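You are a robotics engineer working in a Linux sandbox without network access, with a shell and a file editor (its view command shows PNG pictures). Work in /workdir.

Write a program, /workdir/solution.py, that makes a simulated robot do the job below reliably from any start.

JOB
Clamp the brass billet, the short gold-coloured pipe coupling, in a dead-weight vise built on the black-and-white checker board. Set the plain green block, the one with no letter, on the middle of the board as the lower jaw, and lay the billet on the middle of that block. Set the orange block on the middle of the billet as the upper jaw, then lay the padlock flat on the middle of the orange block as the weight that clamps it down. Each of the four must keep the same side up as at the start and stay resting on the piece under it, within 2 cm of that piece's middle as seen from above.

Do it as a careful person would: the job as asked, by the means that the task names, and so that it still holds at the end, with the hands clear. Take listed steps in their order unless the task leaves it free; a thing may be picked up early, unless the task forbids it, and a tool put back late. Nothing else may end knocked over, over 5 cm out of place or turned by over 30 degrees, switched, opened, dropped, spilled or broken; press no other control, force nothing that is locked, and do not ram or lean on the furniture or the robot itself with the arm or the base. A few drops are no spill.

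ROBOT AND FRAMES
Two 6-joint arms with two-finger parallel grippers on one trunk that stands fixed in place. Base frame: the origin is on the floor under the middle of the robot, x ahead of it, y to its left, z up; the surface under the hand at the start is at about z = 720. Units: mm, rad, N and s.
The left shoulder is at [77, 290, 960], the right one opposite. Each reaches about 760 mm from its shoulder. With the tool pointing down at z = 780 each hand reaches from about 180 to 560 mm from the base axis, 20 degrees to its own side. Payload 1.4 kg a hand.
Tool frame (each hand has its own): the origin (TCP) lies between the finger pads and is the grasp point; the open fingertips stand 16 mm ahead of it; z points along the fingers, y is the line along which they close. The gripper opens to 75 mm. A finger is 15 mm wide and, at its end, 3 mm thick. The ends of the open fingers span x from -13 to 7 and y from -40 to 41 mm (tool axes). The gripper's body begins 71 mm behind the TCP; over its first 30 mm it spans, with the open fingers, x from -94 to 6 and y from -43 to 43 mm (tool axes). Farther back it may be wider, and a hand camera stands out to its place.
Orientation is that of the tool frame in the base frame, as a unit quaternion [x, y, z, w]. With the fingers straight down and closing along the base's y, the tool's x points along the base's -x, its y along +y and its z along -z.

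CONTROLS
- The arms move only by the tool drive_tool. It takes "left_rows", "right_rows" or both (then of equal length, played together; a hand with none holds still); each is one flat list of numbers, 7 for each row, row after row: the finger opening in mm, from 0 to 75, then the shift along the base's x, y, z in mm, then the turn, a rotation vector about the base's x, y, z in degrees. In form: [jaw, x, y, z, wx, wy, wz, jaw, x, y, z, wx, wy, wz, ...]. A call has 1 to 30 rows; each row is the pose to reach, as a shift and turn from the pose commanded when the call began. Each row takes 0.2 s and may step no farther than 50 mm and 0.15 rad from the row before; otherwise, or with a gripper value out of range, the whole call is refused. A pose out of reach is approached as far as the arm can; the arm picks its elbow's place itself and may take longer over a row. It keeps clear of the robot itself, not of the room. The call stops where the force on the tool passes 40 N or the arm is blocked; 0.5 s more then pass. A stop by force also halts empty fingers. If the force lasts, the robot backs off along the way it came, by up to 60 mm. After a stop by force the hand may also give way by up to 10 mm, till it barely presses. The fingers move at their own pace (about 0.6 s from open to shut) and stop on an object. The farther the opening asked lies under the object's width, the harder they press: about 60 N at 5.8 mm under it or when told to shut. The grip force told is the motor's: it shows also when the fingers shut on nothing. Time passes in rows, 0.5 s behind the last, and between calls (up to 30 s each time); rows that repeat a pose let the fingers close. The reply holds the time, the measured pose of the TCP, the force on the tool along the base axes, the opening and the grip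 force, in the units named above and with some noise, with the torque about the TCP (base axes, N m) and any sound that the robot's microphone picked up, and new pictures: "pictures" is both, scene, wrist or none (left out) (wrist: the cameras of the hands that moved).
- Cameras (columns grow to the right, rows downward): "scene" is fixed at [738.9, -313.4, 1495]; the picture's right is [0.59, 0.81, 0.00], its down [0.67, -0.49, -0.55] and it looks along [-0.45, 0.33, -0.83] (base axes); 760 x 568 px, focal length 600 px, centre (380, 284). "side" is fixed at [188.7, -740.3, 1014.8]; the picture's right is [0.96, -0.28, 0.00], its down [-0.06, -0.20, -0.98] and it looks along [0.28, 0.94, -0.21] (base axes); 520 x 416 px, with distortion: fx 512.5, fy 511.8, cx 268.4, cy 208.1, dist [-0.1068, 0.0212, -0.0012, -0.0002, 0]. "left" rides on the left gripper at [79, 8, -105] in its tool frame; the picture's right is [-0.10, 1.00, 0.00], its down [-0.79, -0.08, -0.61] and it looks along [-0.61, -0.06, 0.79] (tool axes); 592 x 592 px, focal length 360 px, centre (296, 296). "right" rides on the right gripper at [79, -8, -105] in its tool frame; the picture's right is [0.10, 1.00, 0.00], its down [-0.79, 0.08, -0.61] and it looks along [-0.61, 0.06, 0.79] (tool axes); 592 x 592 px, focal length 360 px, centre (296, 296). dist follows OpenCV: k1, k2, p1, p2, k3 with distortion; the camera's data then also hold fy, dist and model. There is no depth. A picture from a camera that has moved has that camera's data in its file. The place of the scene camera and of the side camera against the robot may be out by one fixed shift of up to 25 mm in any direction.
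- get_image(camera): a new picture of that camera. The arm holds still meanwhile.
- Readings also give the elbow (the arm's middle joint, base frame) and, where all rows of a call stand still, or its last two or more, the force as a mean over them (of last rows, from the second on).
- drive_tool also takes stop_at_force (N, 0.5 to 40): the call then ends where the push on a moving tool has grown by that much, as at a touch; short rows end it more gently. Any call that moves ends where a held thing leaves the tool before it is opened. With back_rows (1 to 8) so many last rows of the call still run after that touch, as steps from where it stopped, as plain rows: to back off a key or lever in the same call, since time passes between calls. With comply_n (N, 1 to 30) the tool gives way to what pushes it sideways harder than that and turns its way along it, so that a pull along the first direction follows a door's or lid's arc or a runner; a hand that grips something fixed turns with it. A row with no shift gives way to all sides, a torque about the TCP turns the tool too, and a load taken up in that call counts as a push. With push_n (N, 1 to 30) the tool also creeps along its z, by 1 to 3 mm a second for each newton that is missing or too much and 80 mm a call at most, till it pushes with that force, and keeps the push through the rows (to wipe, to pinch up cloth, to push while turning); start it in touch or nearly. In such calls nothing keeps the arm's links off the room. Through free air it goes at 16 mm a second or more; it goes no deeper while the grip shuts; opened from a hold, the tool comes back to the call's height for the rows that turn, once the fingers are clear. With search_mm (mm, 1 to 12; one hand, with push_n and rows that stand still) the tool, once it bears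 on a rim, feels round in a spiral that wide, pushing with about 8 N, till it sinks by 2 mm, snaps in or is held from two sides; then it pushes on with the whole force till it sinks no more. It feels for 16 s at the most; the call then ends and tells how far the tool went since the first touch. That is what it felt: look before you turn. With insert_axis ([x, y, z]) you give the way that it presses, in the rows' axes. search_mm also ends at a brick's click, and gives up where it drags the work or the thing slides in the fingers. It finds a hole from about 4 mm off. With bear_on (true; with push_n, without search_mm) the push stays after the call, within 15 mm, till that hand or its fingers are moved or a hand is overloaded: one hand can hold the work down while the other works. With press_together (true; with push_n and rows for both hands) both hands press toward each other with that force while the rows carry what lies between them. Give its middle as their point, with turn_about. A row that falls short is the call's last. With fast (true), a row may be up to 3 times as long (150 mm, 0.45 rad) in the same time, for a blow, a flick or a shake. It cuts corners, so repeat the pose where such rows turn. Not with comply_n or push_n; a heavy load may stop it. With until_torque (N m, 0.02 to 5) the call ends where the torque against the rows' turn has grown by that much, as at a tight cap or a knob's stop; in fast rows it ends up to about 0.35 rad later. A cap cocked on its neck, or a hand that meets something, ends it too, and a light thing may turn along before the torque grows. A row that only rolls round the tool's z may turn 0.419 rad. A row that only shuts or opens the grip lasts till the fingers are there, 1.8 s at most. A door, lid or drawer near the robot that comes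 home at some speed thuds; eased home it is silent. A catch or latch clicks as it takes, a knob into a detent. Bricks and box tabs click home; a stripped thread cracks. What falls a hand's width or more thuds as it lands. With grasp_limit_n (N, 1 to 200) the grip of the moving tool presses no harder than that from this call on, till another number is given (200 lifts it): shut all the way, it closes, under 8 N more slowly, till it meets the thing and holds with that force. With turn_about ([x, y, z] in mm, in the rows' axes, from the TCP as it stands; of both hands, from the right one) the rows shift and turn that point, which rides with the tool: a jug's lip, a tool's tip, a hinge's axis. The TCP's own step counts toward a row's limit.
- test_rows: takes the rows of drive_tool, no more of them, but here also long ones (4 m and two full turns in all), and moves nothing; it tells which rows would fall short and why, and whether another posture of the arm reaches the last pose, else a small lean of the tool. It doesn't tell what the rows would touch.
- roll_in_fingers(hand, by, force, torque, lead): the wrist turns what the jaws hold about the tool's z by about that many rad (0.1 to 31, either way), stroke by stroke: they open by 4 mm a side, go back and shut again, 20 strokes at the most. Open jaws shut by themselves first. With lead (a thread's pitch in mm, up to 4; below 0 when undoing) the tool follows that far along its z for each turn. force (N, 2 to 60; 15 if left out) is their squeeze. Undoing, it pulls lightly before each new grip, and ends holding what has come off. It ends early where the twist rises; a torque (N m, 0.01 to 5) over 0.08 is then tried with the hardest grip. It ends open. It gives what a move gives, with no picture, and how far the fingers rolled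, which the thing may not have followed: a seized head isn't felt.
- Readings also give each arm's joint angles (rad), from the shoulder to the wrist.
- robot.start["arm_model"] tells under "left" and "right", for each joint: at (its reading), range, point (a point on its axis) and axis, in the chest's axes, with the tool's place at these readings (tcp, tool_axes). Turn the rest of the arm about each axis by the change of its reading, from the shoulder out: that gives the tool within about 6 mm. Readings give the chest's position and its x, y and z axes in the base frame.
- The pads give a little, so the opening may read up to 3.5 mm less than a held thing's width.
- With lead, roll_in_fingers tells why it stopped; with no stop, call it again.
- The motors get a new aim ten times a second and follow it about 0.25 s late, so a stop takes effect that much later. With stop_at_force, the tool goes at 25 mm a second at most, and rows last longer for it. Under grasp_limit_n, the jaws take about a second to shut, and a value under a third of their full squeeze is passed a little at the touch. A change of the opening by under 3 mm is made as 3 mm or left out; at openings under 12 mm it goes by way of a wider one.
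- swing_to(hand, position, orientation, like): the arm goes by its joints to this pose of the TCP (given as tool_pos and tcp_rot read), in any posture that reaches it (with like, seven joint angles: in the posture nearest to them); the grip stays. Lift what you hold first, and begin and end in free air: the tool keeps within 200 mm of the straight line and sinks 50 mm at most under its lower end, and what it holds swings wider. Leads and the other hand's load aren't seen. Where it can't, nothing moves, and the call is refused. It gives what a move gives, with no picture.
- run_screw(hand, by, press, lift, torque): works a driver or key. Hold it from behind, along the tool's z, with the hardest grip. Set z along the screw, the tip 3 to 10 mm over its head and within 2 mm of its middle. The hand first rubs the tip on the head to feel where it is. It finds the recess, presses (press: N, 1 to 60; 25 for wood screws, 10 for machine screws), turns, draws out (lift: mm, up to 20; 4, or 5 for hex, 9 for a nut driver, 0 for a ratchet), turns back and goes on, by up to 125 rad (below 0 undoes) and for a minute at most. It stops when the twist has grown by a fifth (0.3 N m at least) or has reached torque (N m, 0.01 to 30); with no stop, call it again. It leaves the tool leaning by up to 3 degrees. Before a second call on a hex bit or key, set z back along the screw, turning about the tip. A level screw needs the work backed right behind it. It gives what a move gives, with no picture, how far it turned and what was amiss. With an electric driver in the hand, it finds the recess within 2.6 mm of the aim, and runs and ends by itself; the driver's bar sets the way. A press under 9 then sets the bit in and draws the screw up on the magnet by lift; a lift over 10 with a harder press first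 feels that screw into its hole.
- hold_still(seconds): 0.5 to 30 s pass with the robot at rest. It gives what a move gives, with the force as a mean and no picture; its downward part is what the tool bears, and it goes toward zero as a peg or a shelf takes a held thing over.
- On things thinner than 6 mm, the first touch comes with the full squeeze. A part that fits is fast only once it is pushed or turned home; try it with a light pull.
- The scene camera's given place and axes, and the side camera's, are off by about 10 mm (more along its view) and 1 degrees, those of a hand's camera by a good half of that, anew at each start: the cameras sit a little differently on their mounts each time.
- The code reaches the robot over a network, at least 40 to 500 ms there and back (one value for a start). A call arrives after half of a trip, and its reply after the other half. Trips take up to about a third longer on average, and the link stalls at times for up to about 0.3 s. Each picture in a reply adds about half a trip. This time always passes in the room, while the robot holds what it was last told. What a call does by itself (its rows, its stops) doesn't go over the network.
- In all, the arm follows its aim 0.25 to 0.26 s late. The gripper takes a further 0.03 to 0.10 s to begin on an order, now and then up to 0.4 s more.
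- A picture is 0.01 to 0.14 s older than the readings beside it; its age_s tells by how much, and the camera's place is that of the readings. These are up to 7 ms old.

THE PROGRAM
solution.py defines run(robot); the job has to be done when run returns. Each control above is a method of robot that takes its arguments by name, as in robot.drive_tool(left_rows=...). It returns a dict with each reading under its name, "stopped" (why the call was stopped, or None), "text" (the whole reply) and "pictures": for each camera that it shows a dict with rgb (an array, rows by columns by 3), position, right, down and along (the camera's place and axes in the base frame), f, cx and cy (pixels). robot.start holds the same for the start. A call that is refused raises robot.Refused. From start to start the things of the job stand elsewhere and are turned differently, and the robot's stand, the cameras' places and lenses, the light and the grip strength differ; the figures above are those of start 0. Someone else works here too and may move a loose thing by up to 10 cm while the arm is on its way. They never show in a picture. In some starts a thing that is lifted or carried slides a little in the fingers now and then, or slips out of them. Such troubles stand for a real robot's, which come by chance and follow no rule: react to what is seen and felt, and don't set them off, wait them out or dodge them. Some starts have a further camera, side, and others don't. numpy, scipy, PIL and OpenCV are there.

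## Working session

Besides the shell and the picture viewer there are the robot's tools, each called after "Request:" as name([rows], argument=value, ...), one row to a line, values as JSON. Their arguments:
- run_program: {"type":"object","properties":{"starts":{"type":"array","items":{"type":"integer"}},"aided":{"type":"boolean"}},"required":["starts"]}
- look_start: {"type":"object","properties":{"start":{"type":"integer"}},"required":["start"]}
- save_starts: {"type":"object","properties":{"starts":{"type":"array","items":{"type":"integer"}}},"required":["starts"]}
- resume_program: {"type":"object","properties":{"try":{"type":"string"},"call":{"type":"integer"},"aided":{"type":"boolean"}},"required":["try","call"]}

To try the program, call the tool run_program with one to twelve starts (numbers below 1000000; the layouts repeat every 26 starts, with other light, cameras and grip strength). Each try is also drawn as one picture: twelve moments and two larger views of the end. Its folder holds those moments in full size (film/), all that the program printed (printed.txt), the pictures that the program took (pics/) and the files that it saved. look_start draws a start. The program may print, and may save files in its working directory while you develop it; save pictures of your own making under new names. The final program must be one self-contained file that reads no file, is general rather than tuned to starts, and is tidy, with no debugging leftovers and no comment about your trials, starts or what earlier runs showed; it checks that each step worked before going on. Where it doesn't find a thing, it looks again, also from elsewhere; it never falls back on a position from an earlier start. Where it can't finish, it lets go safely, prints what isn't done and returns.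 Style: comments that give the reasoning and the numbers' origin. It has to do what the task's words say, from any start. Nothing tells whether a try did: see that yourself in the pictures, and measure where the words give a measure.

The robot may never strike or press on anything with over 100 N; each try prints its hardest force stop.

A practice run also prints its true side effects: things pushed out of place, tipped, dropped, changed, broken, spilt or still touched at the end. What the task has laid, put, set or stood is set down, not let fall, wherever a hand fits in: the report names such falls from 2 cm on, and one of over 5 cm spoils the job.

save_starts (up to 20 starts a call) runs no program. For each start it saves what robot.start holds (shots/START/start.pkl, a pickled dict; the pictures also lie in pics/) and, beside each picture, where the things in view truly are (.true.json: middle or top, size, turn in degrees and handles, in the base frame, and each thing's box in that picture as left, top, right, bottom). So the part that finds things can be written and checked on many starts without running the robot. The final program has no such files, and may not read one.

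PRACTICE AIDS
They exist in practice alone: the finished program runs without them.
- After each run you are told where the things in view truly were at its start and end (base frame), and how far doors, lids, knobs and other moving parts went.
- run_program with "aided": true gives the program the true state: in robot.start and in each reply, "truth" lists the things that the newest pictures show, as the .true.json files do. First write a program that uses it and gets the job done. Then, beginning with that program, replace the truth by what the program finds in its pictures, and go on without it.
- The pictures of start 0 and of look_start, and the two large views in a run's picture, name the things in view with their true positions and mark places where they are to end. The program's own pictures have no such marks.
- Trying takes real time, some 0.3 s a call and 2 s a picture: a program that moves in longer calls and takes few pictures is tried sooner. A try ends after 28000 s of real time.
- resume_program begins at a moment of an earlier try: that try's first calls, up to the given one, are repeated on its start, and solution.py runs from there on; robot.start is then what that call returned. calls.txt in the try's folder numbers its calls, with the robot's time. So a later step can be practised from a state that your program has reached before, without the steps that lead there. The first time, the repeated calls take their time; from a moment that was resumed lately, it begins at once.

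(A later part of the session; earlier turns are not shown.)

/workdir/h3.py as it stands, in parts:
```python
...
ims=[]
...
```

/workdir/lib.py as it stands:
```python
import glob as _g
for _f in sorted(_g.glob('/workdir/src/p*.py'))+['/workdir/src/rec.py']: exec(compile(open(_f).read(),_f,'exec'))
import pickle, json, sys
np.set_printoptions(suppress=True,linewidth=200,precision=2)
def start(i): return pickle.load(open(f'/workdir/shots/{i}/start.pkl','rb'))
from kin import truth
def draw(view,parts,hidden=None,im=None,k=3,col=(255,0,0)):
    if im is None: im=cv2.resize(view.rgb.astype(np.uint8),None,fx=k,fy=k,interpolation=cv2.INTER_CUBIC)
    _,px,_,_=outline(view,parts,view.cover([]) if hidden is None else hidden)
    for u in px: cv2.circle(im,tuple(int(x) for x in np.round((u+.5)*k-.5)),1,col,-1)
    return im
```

Request:
run_program(starts=[112,113,114,115,116,117,118,119,120,121,122,123])

```text
start 112: the program ran to its end; ended at 281 s after 141 calls; force stops 0; side effects: none; picture: runs/021_start112/film.png
truly, at the start (base frame, mm): toy block middle [424.0, 95.0, 740.0], turned -52.0 degrees; checker board middle [533.0, -82.0, 725.0], turned 151.0 degrees; brass coupling middle [396.0, 2.0, 734.0], turned -90.0 degrees; toy block middle [533.0, 97.0, 735.0], turned 13.0 degrees; padlock middle [407.0, -160.0, 727.0], turned -90.0 degrees
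truly, at the end (base frame, mm): toy block middle [529.0, -86.0, 750.0], turned -73.0 degrees; checker board middle [534.0, -85.0, 725.0], turned 151.0 degrees; brass coupling middle [529.0, -88.0, 783.0], turned -72.0 degrees; toy block middle [528.0, -89.0, 812.0], turned 18.0 degrees; padlock middle [538.0, -86.0, 835.0], turned -73.0 degrees
Setback: the padlock is not where it was.
The vise stands: green block, billet, orange block, padlock.

start 113: the program ran to its end; ended at 307 s after 145 calls; force stops 0; side effects: none; picture: runs/021_start113/film.png
truly, at the start (base frame, mm): toy block middle [340.0, 122.0, 740.0], turned 98.0 degrees; checker board middle [517.0, -128.0, 725.0], turned 106.0 degrees; brass coupling middle [498.0, -3.0, 734.0], turned -90.0 degrees; toy block middle [415.0, 136.0, 735.0], turned -169.0 degrees; padlock middle [380.0, -183.0, 727.0], turned -90.0 degrees; yo-yo middle [727.0, 325.0, 748.0], turned -89.0 degrees; door stop middle [704.0, 457.0, 745.0], turned -111.0 degrees
truly, at the end (base frame, mm): toy block middle [513.0, -131.0, 750.0], turned 134.0 degrees; checker board middle [517.0, -128.0, 725.0], turned 106.0 degrees; brass coupling middle [513.0, -132.0, 783.0], turned -76.0 degrees; toy block middle [511.0, -133.0, 812.0], turned -166.0 degrees; padlock middle [520.0, -129.0, 835.0], turned -76.0 degrees
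Setback: the padlock is not where it was.
The vise stands: green block, billet, orange block, padlock.

start 114: the program ran to its end; ended at 300 s after 130 calls; force stops 0; side effects: none; picture: runs/021_start114/film.png
truly, at the start (base frame, mm): toy block middle [428.0, 125.0, 740.0], turned 36.0 degrees; checker board middle [546.0, -121.0, 725.0], turned 101.0 degrees; brass coupling middle [397.0, -39.0, 734.0], turned -90.0 degrees; toy block middle [586.0, 113.0, 735.0], turned -55.0 degrees; padlock middle [406.0, -144.0, 727.0], turned -90.0 degrees
truly, at the end (base frame, mm): toy block middle [542.0, -122.0, 750.0], turned 14.0 degrees; checker board middle [546.0, -121.0, 725.0], turned 101.0 degrees; brass coupling middle [540.0, -121.0, 783.0], turned -76.0 degrees; toy block middle [541.0, -123.0, 812.0], turned -137.0 degrees; padlock middle [549.0, -121.0, 835.0], turned -76.0 degrees
The vise stands: green block, billet, orange block, padlock.

start 115: the program ran to its end; ended at 306 s after 133 calls; force stops 0; side effects: none; picture: runs/021_start115/film.png
truly, at the start (base frame, mm): toy block middle [403.0, 158.0, 740.0], turned -97.0 degrees; checker board middle [545.0, 20.0, 725.0], turned 161.0 degrees; brass coupling middle [396.0, 69.0, 734.0], turned -90.0 degrees; toy block middle [510.0, 193.0, 735.0], turned 133.0 degrees; padlock middle [456.0, -144.0, 727.0], turned -90.0 degrees; yo-yo middle [727.0, 375.0, 748.0], turned -89.0 degrees; door stop middle [704.0, 507.0, 745.0], turned -111.0 degrees
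truly, at the end (base frame, mm): toy block middle [546.0, 16.0, 750.0], turned -148.0 degrees; checker board middle [545.0, 20.0, 725.0], turned 161.0 degrees; brass coupling middle [547.0, 16.0, 783.0], turned -119.0 degrees; toy block middle [547.0, 15.0, 812.0], turned 61.0 degrees; padlock middle [555.0, 20.0, 835.0], turned -58.0 degrees
The vise stands: green block, billet, orange block, padlock.

start 116: the program ran to its end; ended at 306 s after 138 calls; force stops 0; side effects: none; picture: runs/021_start116/film.png
truly, at the start (base frame, mm): toy block middle [389.0, 88.0, 740.0], turned 87.0 degrees; checker board middle [584.0, -89.0, 725.0], turned -101.0 degrees; brass coupling middle [490.0, -20.0, 734.0], turned -90.0 degrees; toy block middle [594.0, 133.0, 735.0], turned -169.0 degrees; padlock middle [419.0, -189.0, 727.0], turned -90.0 degrees
truly, at the end (base frame, mm): toy block middle [585.0, -91.0, 750.0], turned -29.0 degrees; checker board middle [584.0, -89.0, 725.0], turned -101.0 degrees; brass coupling middle [586.0, -91.0, 783.0], turned -104.0 degrees; toy block middle [586.0, -91.0, 812.0], turned 150.0 degrees; padlock middle [596.0, -89.0, 835.0], turned -90.0 degrees
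The vise stands: green block, billet, orange block, padlock.

start 117: the program ran to its end; ended at 285 s after 131 calls; force stops 0; side effects: none; picture: runs/021_start117/film.png
truly, at the start (base frame, mm): toy block middle [411.0, 92.0, 740.0], turned 133.0 degrees; checker board middle [567.0, -80.0, 725.0], turned 29.0 degrees; brass coupling middle [451.0, -68.0, 734.0], turned -90.0 degrees; toy block middle [575.0, 55.0, 735.0], turned -45.0 degrees; padlock middle [400.0, -198.0, 727.0], turned -90.0 degrees
truly, at the end (base frame, mm): toy block middle [564.0, -81.0, 750.0], turned 120.0 degrees; checker board middle [567.0, -80.0, 725.0], turned 29.0 degrees; brass coupling middle [562.0, -80.0, 783.0], turned -60.0 degrees; toy block middle [563.0, -81.0, 812.0], turned -30.0 degrees; padlock middle [571.0, -76.0, 835.0], turned -60.0 degrees
The vise stands: green block, billet, orange block, padlock.

start 118: the program ran to its end; ended at 283 s after 142 calls; force stops 0; side effects: none; picture: runs/021_start118/film.png
truly, at the start (base frame, mm): toy block middle [422.0, 128.0, 740.0], turned 144.0 degrees; checker board middle [596.0, 26.0, 725.0], turned 2.0 degrees; brass coupling middle [390.0, 25.0, 734.0], turned -90.0 degrees; toy block middle [575.0, 138.0, 735.0], turned -117.0 degrees; padlock middle [400.0, -72.0, 727.0], turned -90.0 degrees
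truly, at the end (base frame, mm): toy block middle [598.0, 29.0, 750.0], turned 133.0 degrees; checker board middle [596.0, 26.0, 725.0], turned 2.0 degrees; brass coupling middle [598.0, 30.0, 783.0], turned -122.0 degrees; toy block middle [595.0, 30.0, 812.0], turned -122.0 degrees; padlock middle [606.0, 25.0, 835.0], turned -121.0 degrees
The vise stands: green block, billet, orange block, padlock.

start 119: the program ran to its end; ended at 299 s after 131 calls; force stops 0; side effects: none; picture: runs/021_start119/film.png
truly, at the start (base frame, mm): toy block middle [387.0, 127.0, 740.0], turned 5.0 degrees; checker board middle [573.0, -99.0, 725.0], turned 90.0 degrees; brass coupling middle [439.0, -86.0, 734.0], turned -90.0 degrees; toy block middle [540.0, 148.0, 735.0], turned 176.0 degrees; padlock middle [475.0, -188.0, 727.0], turned -90.0 degrees
truly, at the end (base frame, mm): toy block middle [570.0, -98.0, 750.0], turned -121.0 degrees; checker board middle [573.0, -99.0, 725.0], turned 90.0 degrees; brass coupling middle [569.0, -99.0, 783.0], turned -90.0 degrees; toy block middle [570.0, -98.0, 812.0], turned 135.0 degrees; padlock middle [578.0, -96.0, 835.0], turned -76.0 degrees
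The vise stands: green block, billet, orange block, padlock.

start 120: the program ran to its end; ended at 284 s after 129 calls; force stops 0; side effects: none; picture: runs/021_start120/film.png
truly, at the start (base frame, mm): toy block middle [436.0, 126.0, 740.0], turned 87.0 degrees; checker board middle [618.0, 14.0, 725.0], turned -170.0 degrees; brass coupling middle [476.0, -67.0, 734.0], turned -90.0 degrees; toy block middle [589.0, 118.0, 735.0], turned 79.0 degrees; padlock middle [457.0, -260.0, 727.0], turned -90.0 degrees
truly, at the end (base frame, mm): toy block middle [616.0, 11.0, 750.0], turned 58.0 degrees; checker board middle [618.0, 14.0, 725.0], turned -170.0 degrees; brass coupling middle [617.0, 10.0, 783.0], turned -121.0 degrees; toy block middle [617.0, 9.0, 812.0], turned 58.0 degrees; padlock middle [627.0, 16.0, 835.0], turned -61.0 degrees
The vise stands: green block, billet, orange block, padlock.

start 121: the program ran to its end; ended at 318 s after 139 calls; force stops 0; side effects: none; picture: runs/021_start121/film.png
truly, at the start (base frame, mm): toy block middle [386.0, 181.0, 740.0], turned -25.0 degrees; checker board middle [512.0, -116.0, 725.0], turned -174.0 degrees; brass coupling middle [393.0, 5.0, 734.0], turned -90.0 degrees; toy block middle [549.0, 124.0, 735.0], turned -12.0 degrees; padlock middle [344.0, -133.0, 727.0], turned -90.0 degrees; yo-yo middle [727.0, 325.0, 748.0], turned -89.0 degrees
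truly, at the end (base frame, mm): toy block middle [515.0, -121.0, 750.0], turned -58.0 degrees; checker board middle [512.0, -116.0, 725.0], turned -174.0 degrees; brass coupling middle [513.0, -122.0, 783.0], turned -72.0 degrees; toy block middle [511.0, -119.0, 812.0], turned -43.0 degrees; padlock middle [519.0, -114.0, 835.0], turned -72.0 degrees
Setback: the padlock is not where it was.
The vise stands: green block, billet, orange block, padlock.

start 122: the program ran to its end; ended at 294 s after 134 calls; force stops 0; side effects: none; picture: runs/021_start122/film.png
truly, at the start (base frame, mm): toy block middle [408.0, 98.0, 740.0], turned -46.0 degrees; checker board middle [556.0, -114.0, 725.0], turned 6.0 degrees; brass coupling middle [434.0, 13.0, 734.0], turned -90.0 degrees; toy block middle [594.0, 44.0, 735.0], turned 151.0 degrees; padlock middle [404.0, -203.0, 727.0], turned -90.0 degrees
truly, at the end (base frame, mm): toy block middle [554.0, -111.0, 750.0], turned -77.0 degrees; checker board middle [556.0, -114.0, 725.0], turned 6.0 degrees; brass coupling middle [553.0, -112.0, 783.0], turned -76.0 degrees; toy block middle [553.0, -112.0, 812.0], turned 134.0 degrees; padlock middle [563.0, -109.0, 835.0], turned -76.0 degrees
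The vise stands: green block, billet, orange block, padlock.

start 123: the program ran to its end; ended at 354 s after 144 calls; force stops 0; side effects: none; picture: runs/021_start123/film.png
truly, at the start (base frame, mm): toy block middle [427.0, 143.0, 740.0], turned 67.0 degrees; checker board middle [586.0, -64.0, 725.0], turned -176.0 degrees; brass coupling middle [460.0, 13.0, 734.0], turned -90.0 degrees; toy block middle [591.0, 174.0, 735.0], turned 172.0 degrees; padlock middle [414.0, -176.0, 727.0], turned -90.0 degrees
truly, at the end (base frame, mm): toy block middle [584.0, -68.0, 750.0], turned 31.0 degrees; checker board middle [586.0, -64.0, 725.0], turned -176.0 degrees; brass coupling middle [583.0, -69.0, 783.0], turned -58.0 degrees; toy block middle [584.0, -70.0, 812.0], turned 152.0 degrees; padlock middle [592.0, -65.0, 835.0], turned -74.0 degrees
Setback: the billet has moved.
The vise stands: green block, billet, orange block, padlock.
```

```bash
cd /workdir && for s in 112 113 121 123; do echo == $s; ls runs/021_start$s/pics | grep png | tr '\n' ' '; echo; done; cat runs/021_start112/pics/$(ls runs/021_start112/pics | grep json | tail -1); cat show.py
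```

```text
== 112
000_left.png 000_right.png 000_scene.png 000_side.png 004_scene.png 007_right.png 009_right.png 012_right.png 015_right.png 017_right.png 020_right.png 024_left.png 027_left.png 030_left.png 032_left.png 035_left.png 037_left.png 040_left.png 042_left.png 047_right.png 049_right.png 054_right.png 056_right.png 059_right.png 062_right.png 064_right.png 068_right.png 071_right.png 073_right.png 075_right.png 081_right.png 085_right.png 087_right.png 090_right.png 093_right.png 096_right.png 098_right.png 100_right.png 106_right.png 110_right.png 112_right.png 114_right.png 118_right.png 120_right.png 122_right.png 125_right.png 130_right.png 134_right.png 136_right.png 137_right.png 141_right.png 143_right.png 146_right.png 149_right.png 151_right.png 154_right.png 157_right.png 159_right.png 161_right.png 163_right.png 169_right.png 171_right.png 
== 113
000_left.png 000_right.png 000_scene.png 000_side.png 004_scene.png 006_right.png 009_right.png 012_right.png 014_right.png 017_right.png 020_right.png 025_left.png 027_left.png 030_left.png 033_left.png 035_left.png 038_left.png 041_left.png 043_left.png 048_right.png 050_right.png 055_right.png 057_right.png 060_right.png 064_right.png 067_right.png 069_right.png 071_right.png 074_right.png 080_right.png 084_right.png 086_right.png 089_right.png 092_right.png 095_right.png 097_right.png 099_right.png 105_right.png 109_right.png 111_right.png 113_right.png 117_right.png 119_right.png 122_right.png 124_right.png 130_right.png 133_right.png 135_right.png 136_right.png 140_right.png 142_right.png 146_right.png 148_right.png 150_right.png 154_right.png 156_right.png 158_right.png 160_right.png 162_right.png 165_right.png 167_right.png 169_right.png 175_right.png 177_right.png 
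== 121
000_left.png 000_right.png 000_scene.png 000_side.png 004_scene.png 007_right.png 010_right.png 013_right.png 015_right.png 018_right.png 021_right.png 026_left.png 028_left.png 031_left.png 034_left.png 036_left.png 039_left.png 042_left.png 044_left.png 049_right.png 051_right.png 056_right.png 058_right.png 061_right.png 065_right.png 068_right.png 070_right.png 072_right.png 075_right.png 081_right.png 085_right.png 087_right.png 090_right.png 093_right.png 096_right.png 098_right.png 100_right.png 106_right.png 111_left.png 113_left.png 116_left.png 118_left.png 121_left.png 124_left.png 126_left.png 128_left.png 134_left.png 139_right.png 141_right.png 142_right.png 146_right.png 149_right.png 151_right.png 154_right.png 157_right.png 159_right.png 161_right.png 164_right.png 169_right.png 171_right.png 
== 123
000_left.png 000_right.png 000_scene.png 000_side.png 004_scene.png 007_right.png 010_right.png 013_right.png 016_right.png 019_right.png 021_right.png 027_left.png 029_left.png 032_left.png 035_left.png 038_left.png 041_left.png 044_left.png 047_left.png 051_right.png 054_right.png 058_right.png 061_right.png 063_right.png 066_right.png 069_right.png 072_right.png 075_right.png 077_right.png 080_right.png 086_right.png 089_right.png 092_right.png 093_right.png 097_right.png 100_right.png 103_right.png 105_right.png 107_right.png 109_right.png 113_right.png 116_right.png 118_right.png 120_right.png 126_right.png 131_left.png 133_left.png 136_left.png 139_left.png 141_left.png 144_left.png 147_left.png 153_left.png 158_right.png 160_right.png 162_right.png 165_right.png 168_right.png 170_right.png 172_right.png 177_right.png 180_right.png 
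{"position": [386.5, -145.3, 1011.9], "right": [-0.4751, 0.8796, -0.024], "down": [0.4055, 0.2429, 0.8812], "along": [0.7809, 0.4089, -0.4721], "f": 360.1, "cx": 296.0, "cy": 296.0, "age_s": 0.055}from lib import *
def views(run):
    L=pickle.load(open(f'runs/{run}/log.pkl','rb')); K=pickle.load(open(f'runs/{run}/looks.pkl','rb'))
    for k in K:
        rep=L[k['call']][2]
        k['view']=View(rep['pictures'][k['side']],k['tool']@k['mount'],[apply(k['tool'],p) for p in finger_parts(k['opening'])+[PALM]]); k['truth']=true_things(rep)
        k['places']={p:k['places'][p.name] for p in PIECES if p.name in k['places']}
    return {k['call']:k for k in K}
def tile(k,z=1,crop=None):
    v=k['view']; im=cv2.resize(v.rgb.astype(np.uint8),None,fx=z,fy=z,interpolation=cv2.INTER_CUBIC); W=Table(); W.places=k['places']
    for p,T in k['places'].items():
        _,px,_,_=outline(v,p.at(T),v.cover(W.hiders(v,[p],T),3))
        for u in px: cv2.circle(im,tuple(int(x) for x in np.round((u+.5)*z-.5)),0 if z<2 else 1,(255,0,255) if p.name in k['seen'] or p.name==k['held'] else (0,0,255),-1)
    if crop: im=im[crop[1]*z:crop[3]*z,crop[0]*z:crop[2]*z].copy()
    cv2.putText(im,str(k['call']),(5,22),0,0.8,(255,0,0),2); return im
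if __name__=='__main__':
    V=views(sys.argv[1]); ims=[tile(V[int(c)],2,(130,0,460,400)) for c in sys.argv[2:]]
    while len(ims)%3 and len(ims)>3: ims.append(0*ims[0])
    cv2.imwrite('viz/a.png',np.vstack([np.hstack(ims[i:i+3]) for i in range(0,len(ims),3)])[:,:,::-1])
```

View /workdir/runs/021_start112/film.png

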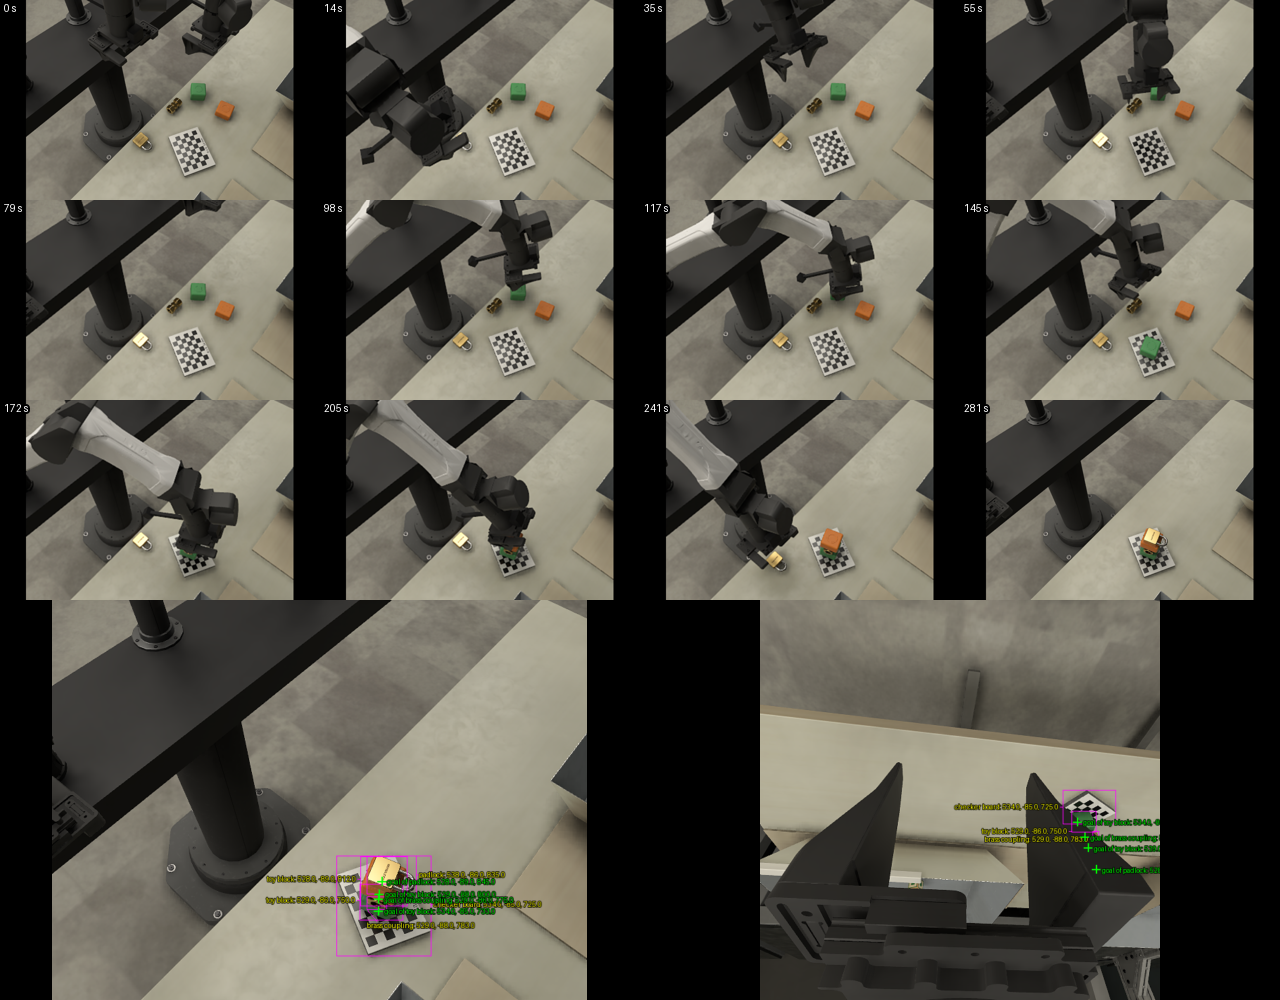

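```bash
cd /workdir && cat > sheet.py <<'EOF'
import sys,glob,cv2,numpy as np
# sheet.py out run:a,b,c run:a,b,c
rows=[]
for spec in sys.argv[2:]:
    run,ids=spec.split(':'); ims=[]
    for i in ids.split(','):
        f=glob.glob(f'runs/{run}/pics/{int(i):03d}_*.png')[0]
        im=cv2.resize(cv2.imread(f),(300,300),interpolation=cv2.INTER_AREA)
        cv2.putText(im,run[-3:]+' #'+i,(5,20),0,0.6,(0,0,255),2); ims.append(im)
    rows.append(ims)
n=max(map(len,rows))
cv2.imwrite(sys.argv[1],np.vstack([np.hstack(r+[0*r[0]]*(n-len(r))) for r in rows]))
EOF
python3 sheet.py viz/s1.png 021_start112:49,130,134,137,141 021_start113:50,130,133,136,140 021_start121:51,106,139,142,146 021_start123:54,86,89,93,97
python3 sheet.py viz/s2.png 021_start112:62,64,68,71,73,75 021_start112:81,93,96,98,100,106 021_start112:118,120,122,125,130,154 021_start112:157,159,161,163,169,171
```

```text
(no output)
```

View /workdir/viz/s1.png

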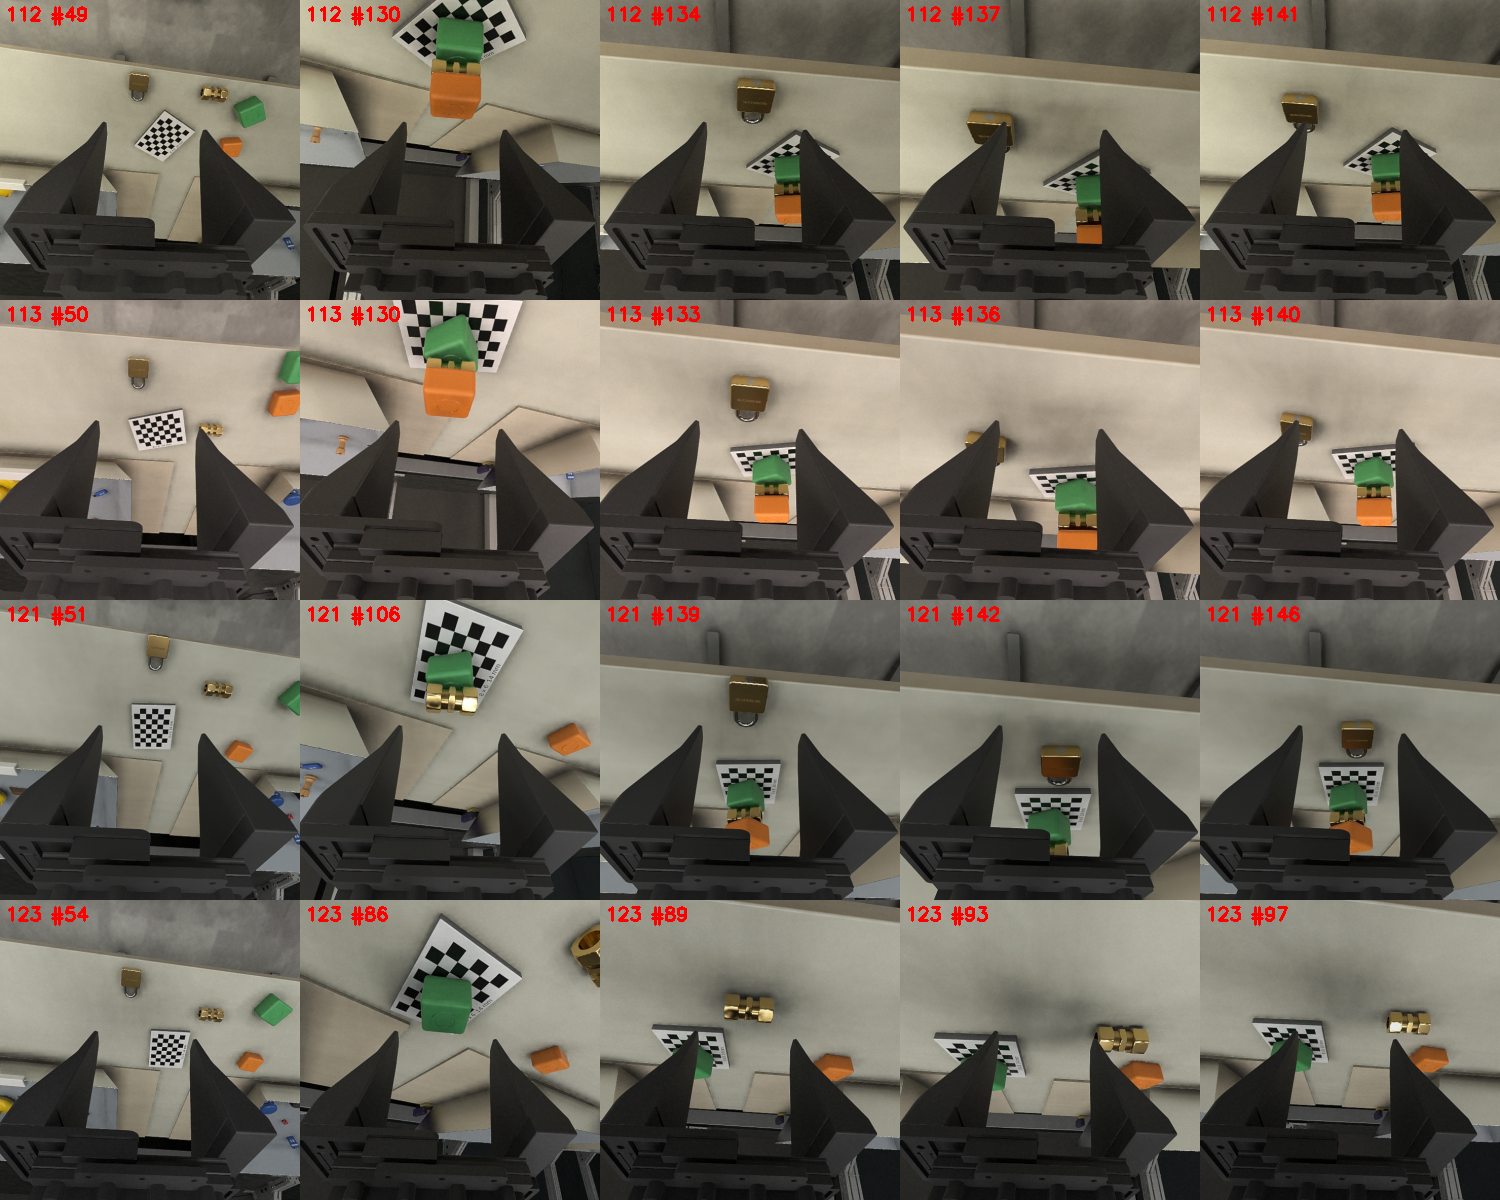

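View /workdir/viz/s2.png

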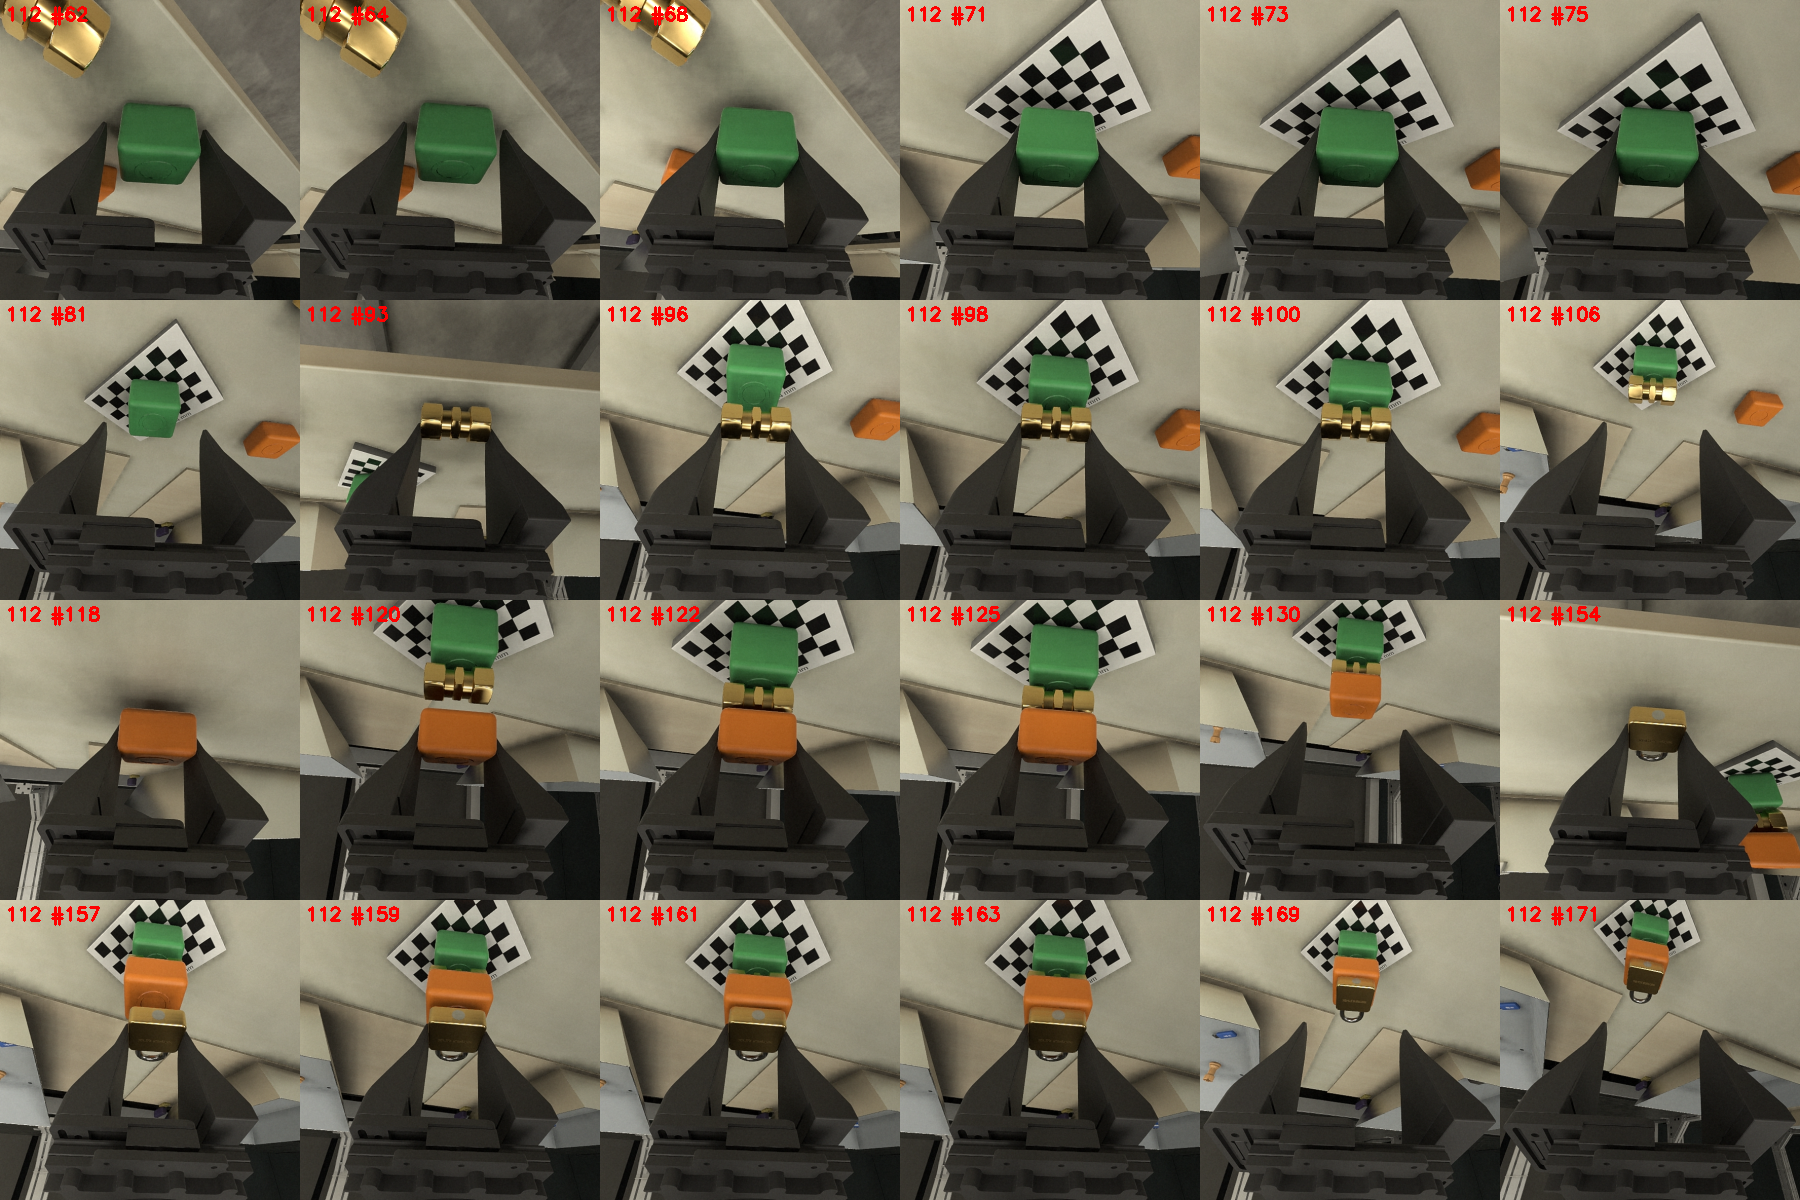

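Request:
run_program(starts=[124,125,126,127,128,129,130,131,132,133,134,135])

```text
start 124: the program ran to its end; ended at 290 s after 132 calls; force stops 0; side effects: none; picture: runs/022_start124/film.png
truly, at the start (base frame, mm): toy block middle [449.0, 51.0, 740.0], turned 114.0 degrees; checker board middle [576.0, -147.0, 725.0], turned 79.0 degrees; brass coupling middle [446.0, -57.0, 734.0], turned -90.0 degrees; toy block middle [605.0, 52.0, 735.0], turned -122.0 degrees; padlock middle [405.0, -289.0, 727.0], turned -90.0 degrees
truly, at the end (base frame, mm): toy block middle [576.0, -147.0, 750.0], turned 106.0 degrees; checker board middle [576.0, -147.0, 725.0], turned 79.0 degrees; brass coupling middle [575.0, -147.0, 783.0], turned -74.0 degrees; toy block middle [575.0, -149.0, 812.0], turned -164.0 degrees; padlock middle [584.0, -146.0, 835.0], turned -74.0 degrees
The vise stands: green block, billet, orange block, padlock.

start 125: the program ran to its end; ended at 298 s after 137 calls; force stops 0; side effects: none; picture: runs/022_start125/film.png
truly, at the start (base frame, mm): toy block middle [340.0, 136.0, 740.0], turned 12.0 degrees; checker board middle [514.0, -116.0, 725.0], turned 137.0 degrees; brass coupling middle [341.0, 52.0, 734.0], turned -90.0 degrees; toy block middle [542.0, 22.0, 735.0], turned -162.0 degrees; padlock middle [363.0, -48.0, 727.0], turned -90.0 degrees; yo-yo middle [727.0, 325.0, 748.0], turned -89.0 degrees
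truly, at the end (base frame, mm): toy block middle [509.0, -121.0, 750.0], turned -60.0 degrees; checker board middle [514.0, -116.0, 725.0], turned 137.0 degrees; brass coupling middle [509.0, -121.0, 783.0], turned -75.0 degrees; toy block middle [508.0, -121.0, 812.0], turned -166.0 degrees; padlock middle [518.0, -118.0, 835.0], turned -75.0 degrees
Setback: the billet has moved.
The vise stands: green block, billet, orange block, padlock.

start 126: the program ran to its end; ended at 307 s after 139 calls; force stops 0; side effects: none; picture: runs/022_start126/film.png
truly, at the start (base frame, mm): toy block middle [458.0, 117.0, 740.0], turned -160.0 degrees; checker board middle [617.0, -99.0, 725.0], turned 9.0 degrees; brass coupling middle [524.0, 33.0, 734.0], turned -90.0 degrees; toy block middle [589.0, 121.0, 735.0], turned 91.0 degrees; padlock middle [480.0, -196.0, 727.0], turned -90.0 degrees
truly, at the end (base frame, mm): toy block middle [613.0, -98.0, 750.0], turned -164.0 degrees; checker board middle [617.0, -99.0, 725.0], turned 9.0 degrees; brass coupling middle [611.0, -99.0, 783.0], turned -74.0 degrees; toy block middle [611.0, -102.0, 812.0], turned 60.0 degrees; padlock middle [621.0, -97.0, 835.0], turned -74.0 degrees
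Setback: the billet has moved.
The vise stands: green block, billet, orange block, padlock.

start 127: the program ran to its end; ended at 348 s after 141 calls; force stops 0; side effects: none; picture: runs/022_start127/film.png
truly, at the start (base frame, mm): toy block middle [369.0, 49.0, 740.0], turned -89.0 degrees; checker board middle [529.0, -84.0, 725.0], turned 121.0 degrees; brass coupling middle [350.0, -131.0, 734.0], turned -90.0 degrees; toy block middle [453.0, 70.0, 735.0], turned 106.0 degrees; padlock middle [379.0, -197.0, 727.0], turned -90.0 degrees
truly, at the end (base frame, mm): toy block middle [524.0, -88.0, 750.0], turned -62.0 degrees; checker board middle [529.0, -84.0, 725.0], turned 121.0 degrees; brass coupling middle [524.0, -89.0, 783.0], turned -62.0 degrees; toy block middle [522.0, -90.0, 812.0], turned 118.0 degrees; padlock middle [533.0, -84.0, 835.0], turned -62.0 degrees
The vise stands: green block, billet, orange block, padlock.

start 128: the program ran to its end; ended at 291 s after 137 calls; force stops 0; side effects: none; picture: runs/022_start128/film.png
truly, at the start (base frame, mm): toy block middle [350.0, 162.0, 740.0], turned -177.0 degrees; checker board middle [501.0, -31.0, 725.0], turned 11.0 degrees; brass coupling middle [390.0, 88.0, 734.0], turned -90.0 degrees; toy block middle [467.0, 155.0, 735.0], turned 75.0 degrees; padlock middle [360.0, 6.0, 727.0], turned -90.0 degrees
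truly, at the end (base frame, mm): toy block middle [502.0, -29.0, 750.0], turned 119.0 degrees; checker board middle [501.0, -31.0, 725.0], turned 11.0 degrees; brass coupling middle [501.0, -29.0, 783.0], turned -60.0 degrees; toy block middle [500.0, -28.0, 812.0], turned 59.0 degrees; padlock middle [508.0, -21.0, 835.0], turned -61.0 degrees
The vise stands: green block, billet, orange block, padlock.

start 129: the program ran to its end; ended at 426 s after 192 calls; force stops 0; side effects: none; picture: runs/022_start129/film.png
truly, at the start (base frame, mm): toy block middle [410.0, 50.0, 740.0], turned -43.0 degrees; checker board middle [578.0, -46.0, 725.0], turned 158.0 degrees; brass coupling middle [423.0, -79.0, 734.0], turned -90.0 degrees; toy block middle [537.0, 115.0, 735.0], turned 155.0 degrees; padlock middle [480.0, -310.0, 727.0], turned -90.0 degrees
truly, at the end (base frame, mm): toy block middle [576.0, -49.0, 750.0], turned -58.0 degrees; checker board middle [578.0, -46.0, 725.0], turned 158.0 degrees; brass coupling middle [575.0, -51.0, 783.0], turned -58.0 degrees; toy block middle [574.0, -50.0, 812.0], turned 153.0 degrees; padlock middle [583.0, -42.0, 835.0], turned -58.0 degrees
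Setback: the billet has moved.
Setback: the right arm was stopped.
Setback: a pose is out of reach.
Setback: the padlock cannot be set down as it is held.
Setback: the padlock cannot be set down as it is held.
The vise stands: green block, billet, orange block, padlock.

start 130: the program ran to its end; ended at 284 s after 135 calls; force stops 0; side effects: none; picture: runs/022_start130/film.png
truly, at the start (base frame, mm): toy block middle [413.0, 91.0, 740.0], turned 37.0 degrees; checker board middle [597.0, -53.0, 725.0], turned -63.0 degrees; brass coupling middle [393.0, 12.0, 734.0], turned -90.0 degrees; toy block middle [540.0, 121.0, 735.0], turned 69.0 degrees; padlock middle [404.0, -221.0, 727.0], turned -90.0 degrees
truly, at the end (base frame, mm): toy block middle [599.0, -54.0, 750.0], turned 29.0 degrees; checker board middle [597.0, -53.0, 725.0], turned -63.0 degrees; brass coupling middle [600.0, -54.0, 783.0], turned -61.0 degrees; toy block middle [601.0, -54.0, 812.0], turned 59.0 degrees; padlock middle [608.0, -49.0, 835.0], turned -61.0 degrees
The vise stands: green block, billet, orange block, padlock.

start 131: the program ran to its end; ended at 296 s after 136 calls; force stops 0; side effects: none; picture: runs/022_start131/film.png
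truly, at the start (base frame, mm): toy block middle [446.0, 127.0, 740.0], turned -117.0 degrees; checker board middle [559.0, -42.0, 725.0], turned 168.0 degrees; brass coupling middle [387.0, 21.0, 734.0], turned -90.0 degrees; toy block middle [608.0, 121.0, 735.0], turned 117.0 degrees; padlock middle [413.0, -82.0, 727.0], turned -90.0 degrees
truly, at the end (base frame, mm): toy block middle [558.0, -44.0, 750.0], turned -150.0 degrees; checker board middle [559.0, -42.0, 725.0], turned 168.0 degrees; brass coupling middle [557.0, -46.0, 783.0], turned -60.0 degrees; toy block middle [557.0, -47.0, 812.0], turned 60.0 degrees; padlock middle [564.0, -41.0, 835.0], turned -60.0 degrees
The vise stands: green block, billet, orange block, padlock.

start 132: the program ran to its end; ended at 345 s after 172 calls; force stops 0; side effects: none; picture: runs/022_start132/film.png
truly, at the start (base frame, mm): toy block middle [391.0, 126.0, 740.0], turned -149.0 degrees; checker board middle [525.0, -75.0, 725.0], turned -144.0 degrees; brass coupling middle [355.0, -51.0, 734.0], turned -90.0 degrees; toy block middle [528.0, 147.0, 735.0], turned 137.0 degrees; padlock middle [361.0, -251.0, 727.0], turned -90.0 degrees
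truly, at the end (base frame, mm): toy block middle [526.0, -78.0, 750.0], turned -150.0 degrees; checker board middle [525.0, -75.0, 725.0], turned -144.0 degrees; brass coupling middle [525.0, -75.0, 783.0], turned -60.0 degrees; toy block middle [526.0, -76.0, 812.0], turned 45.0 degrees; padlock middle [534.0, -69.0, 835.0], turned -60.0 degrees
Setback: the billet has moved.
Setback: the padlock cannot be set down as it is held.
Setback: the padlock cannot be set down as it is held.
Setback: the padlock cannot be set down as it is held.
The vise stands: green block, billet, orange block, padlock.

start 133: the program ran to its end; ended at 270 s after 130 calls; force stops 0; side effects: none; picture: runs/022_start133/film.png
truly, at the start (base frame, mm): toy block middle [398.0, 74.0, 740.0], turned 56.0 degrees; checker board middle [575.0, -128.0, 725.0], turned 76.0 degrees; brass coupling middle [499.0, -8.0, 734.0], turned -90.0 degrees; toy block middle [548.0, 83.0, 735.0], turned -110.0 degrees; padlock middle [456.0, -210.0, 727.0], turned -90.0 degrees
truly, at the end (base frame, mm): toy block middle [572.0, -126.0, 750.0], turned 44.0 degrees; checker board middle [575.0, -128.0, 725.0], turned 76.0 degrees; brass coupling middle [572.0, -127.0, 783.0], turned -76.0 degrees; toy block middle [571.0, -128.0, 812.0], turned -166.0 degrees; padlock middle [582.0, -127.0, 835.0], turned -76.0 degrees
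The vise stands: green block, billet, orange block, padlock.

start 134: the program ran to its end; ended at 305 s after 136 calls; force stops 0; side effects: none; picture: runs/022_start134/film.png
truly, at the start (base frame, mm): toy block middle [395.0, 107.0, 740.0], turned 65.0 degrees; checker board middle [560.0, -9.0, 725.0], turned 142.0 degrees; brass coupling middle [383.0, -72.0, 734.0], turned -90.0 degrees; toy block middle [521.0, 164.0, 735.0], turned 4.0 degrees; padlock middle [407.0, -182.0, 727.0], turned -90.0 degrees
truly, at the end (base frame, mm): toy block middle [558.0, -14.0, 750.0], turned 31.0 degrees; checker board middle [560.0, -9.0, 725.0], turned 142.0 degrees; brass coupling middle [555.0, -15.0, 783.0], turned -59.0 degrees; toy block middle [556.0, -16.0, 812.0], turned -29.0 degrees; padlock middle [564.0, -11.0, 835.0], turned -59.0 degrees
The vise stands: green block, billet, orange block, padlock.

start 135: the program ran to its end; ended at 311 s after 132 calls; force stops 0; side effects: none; picture: runs/022_start135/film.png
truly, at the start (base frame, mm): toy block middle [381.0, 110.0, 740.0], turned -90.0 degrees; checker board middle [500.0, -116.0, 725.0], turned 13.0 degrees; brass coupling middle [335.0, -21.0, 734.0], turned -90.0 degrees; toy block middle [511.0, 120.0, 735.0], turned -90.0 degrees; padlock middle [442.0, -215.0, 727.0], turned -90.0 degrees
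truly, at the end (base frame, mm): toy block middle [499.0, -114.0, 750.0], turned -165.0 degrees; checker board middle [500.0, -116.0, 725.0], turned 13.0 degrees; brass coupling middle [497.0, -114.0, 783.0], turned -74.0 degrees; toy block middle [497.0, -115.0, 812.0], turned -135.0 degrees; padlock middle [508.0, -112.0, 835.0], turned -75.0 degrees
The vise stands: green block, billet, orange block, padlock.
```

```bash
cd /workdir && for s in 129 132; do echo == $s; ls runs/022_start$s/pics | grep png | sed 's/_right.png/r/;s/_left.png/l/' | tr '\n' ' '; echo; done; cat > sheet2.py <<'EOF'
import sys,glob,cv2,numpy as np
run,a,b=sys.argv[2],int(sys.argv[3]),int(sys.argv[4]); n=int(sys.argv[5]) if len(sys.argv)>5 else 7
fs=[f for f in sorted(glob.glob(f'runs/{run}/pics/*.png')) if a<=int(f.split('/')[-1][:3])<=b]
ims=[]
for f in fs:
    im=cv2.resize(cv2.imread(f)[0:440,76:516],(260,260),interpolation=cv2.INTER_AREA)
    cv2.putText(im,f.split('/')[-1][:5],(5,20),0,0.6,(0,0,255),2); ims.append(im)
while len(ims)%n: ims.append(0*ims[0])
cv2.imwrite(sys.argv[1],np.vstack([np.hstack(ims[i:i+n]) for i in range(0,len(ims),n)]))
EOF
python3 sheet2.py viz/s1.png 022_start129 145 999; python3 sheet2.py viz/s2.png 022_start132 140 999
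```

```text
== 129
000l 000r 000_scene.png 000_side.png 004_scene.png 007r 009r 012r 015r 018r 020r 025l 028l 031l 033l 036l 039l 042l 045l 049r 052r 056r 058r 061r 065r 068r 070r 072r 075r 081r 085r 087r 088r 092r 095r 098r 100r 104r 106r 111r 114r 117r 119r 122r 125r 127r 129r 135r 140l 142l 144l 148l 150l 152l 154l 156l 162l 167r 169r 171r 175r 177r 178r 180r 182r 200r 202r 206r 208r 210r 213r 216r 218r 220r 222r 227r 230r 
== 132
000l 000r 000_scene.png 000_side.png 004_scene.png 007r 009r 012r 015r 018r 020r 024l 027l 030l 032l 035l 037l 040l 042l 047r 049r 054r 056r 059r 063r 066r 068r 070r 073r 079r 083r 085r 086r 090r 093r 096r 098r 101r 104r 106r 109r 114r 119l 121l 124l 127l 131l 133l 135l 137l 143l 148r 150r 152r 155r 157r 159r 161r 177r 180r 183r 185r 187r 191r 193r 195r 197r 203r 205r 
```

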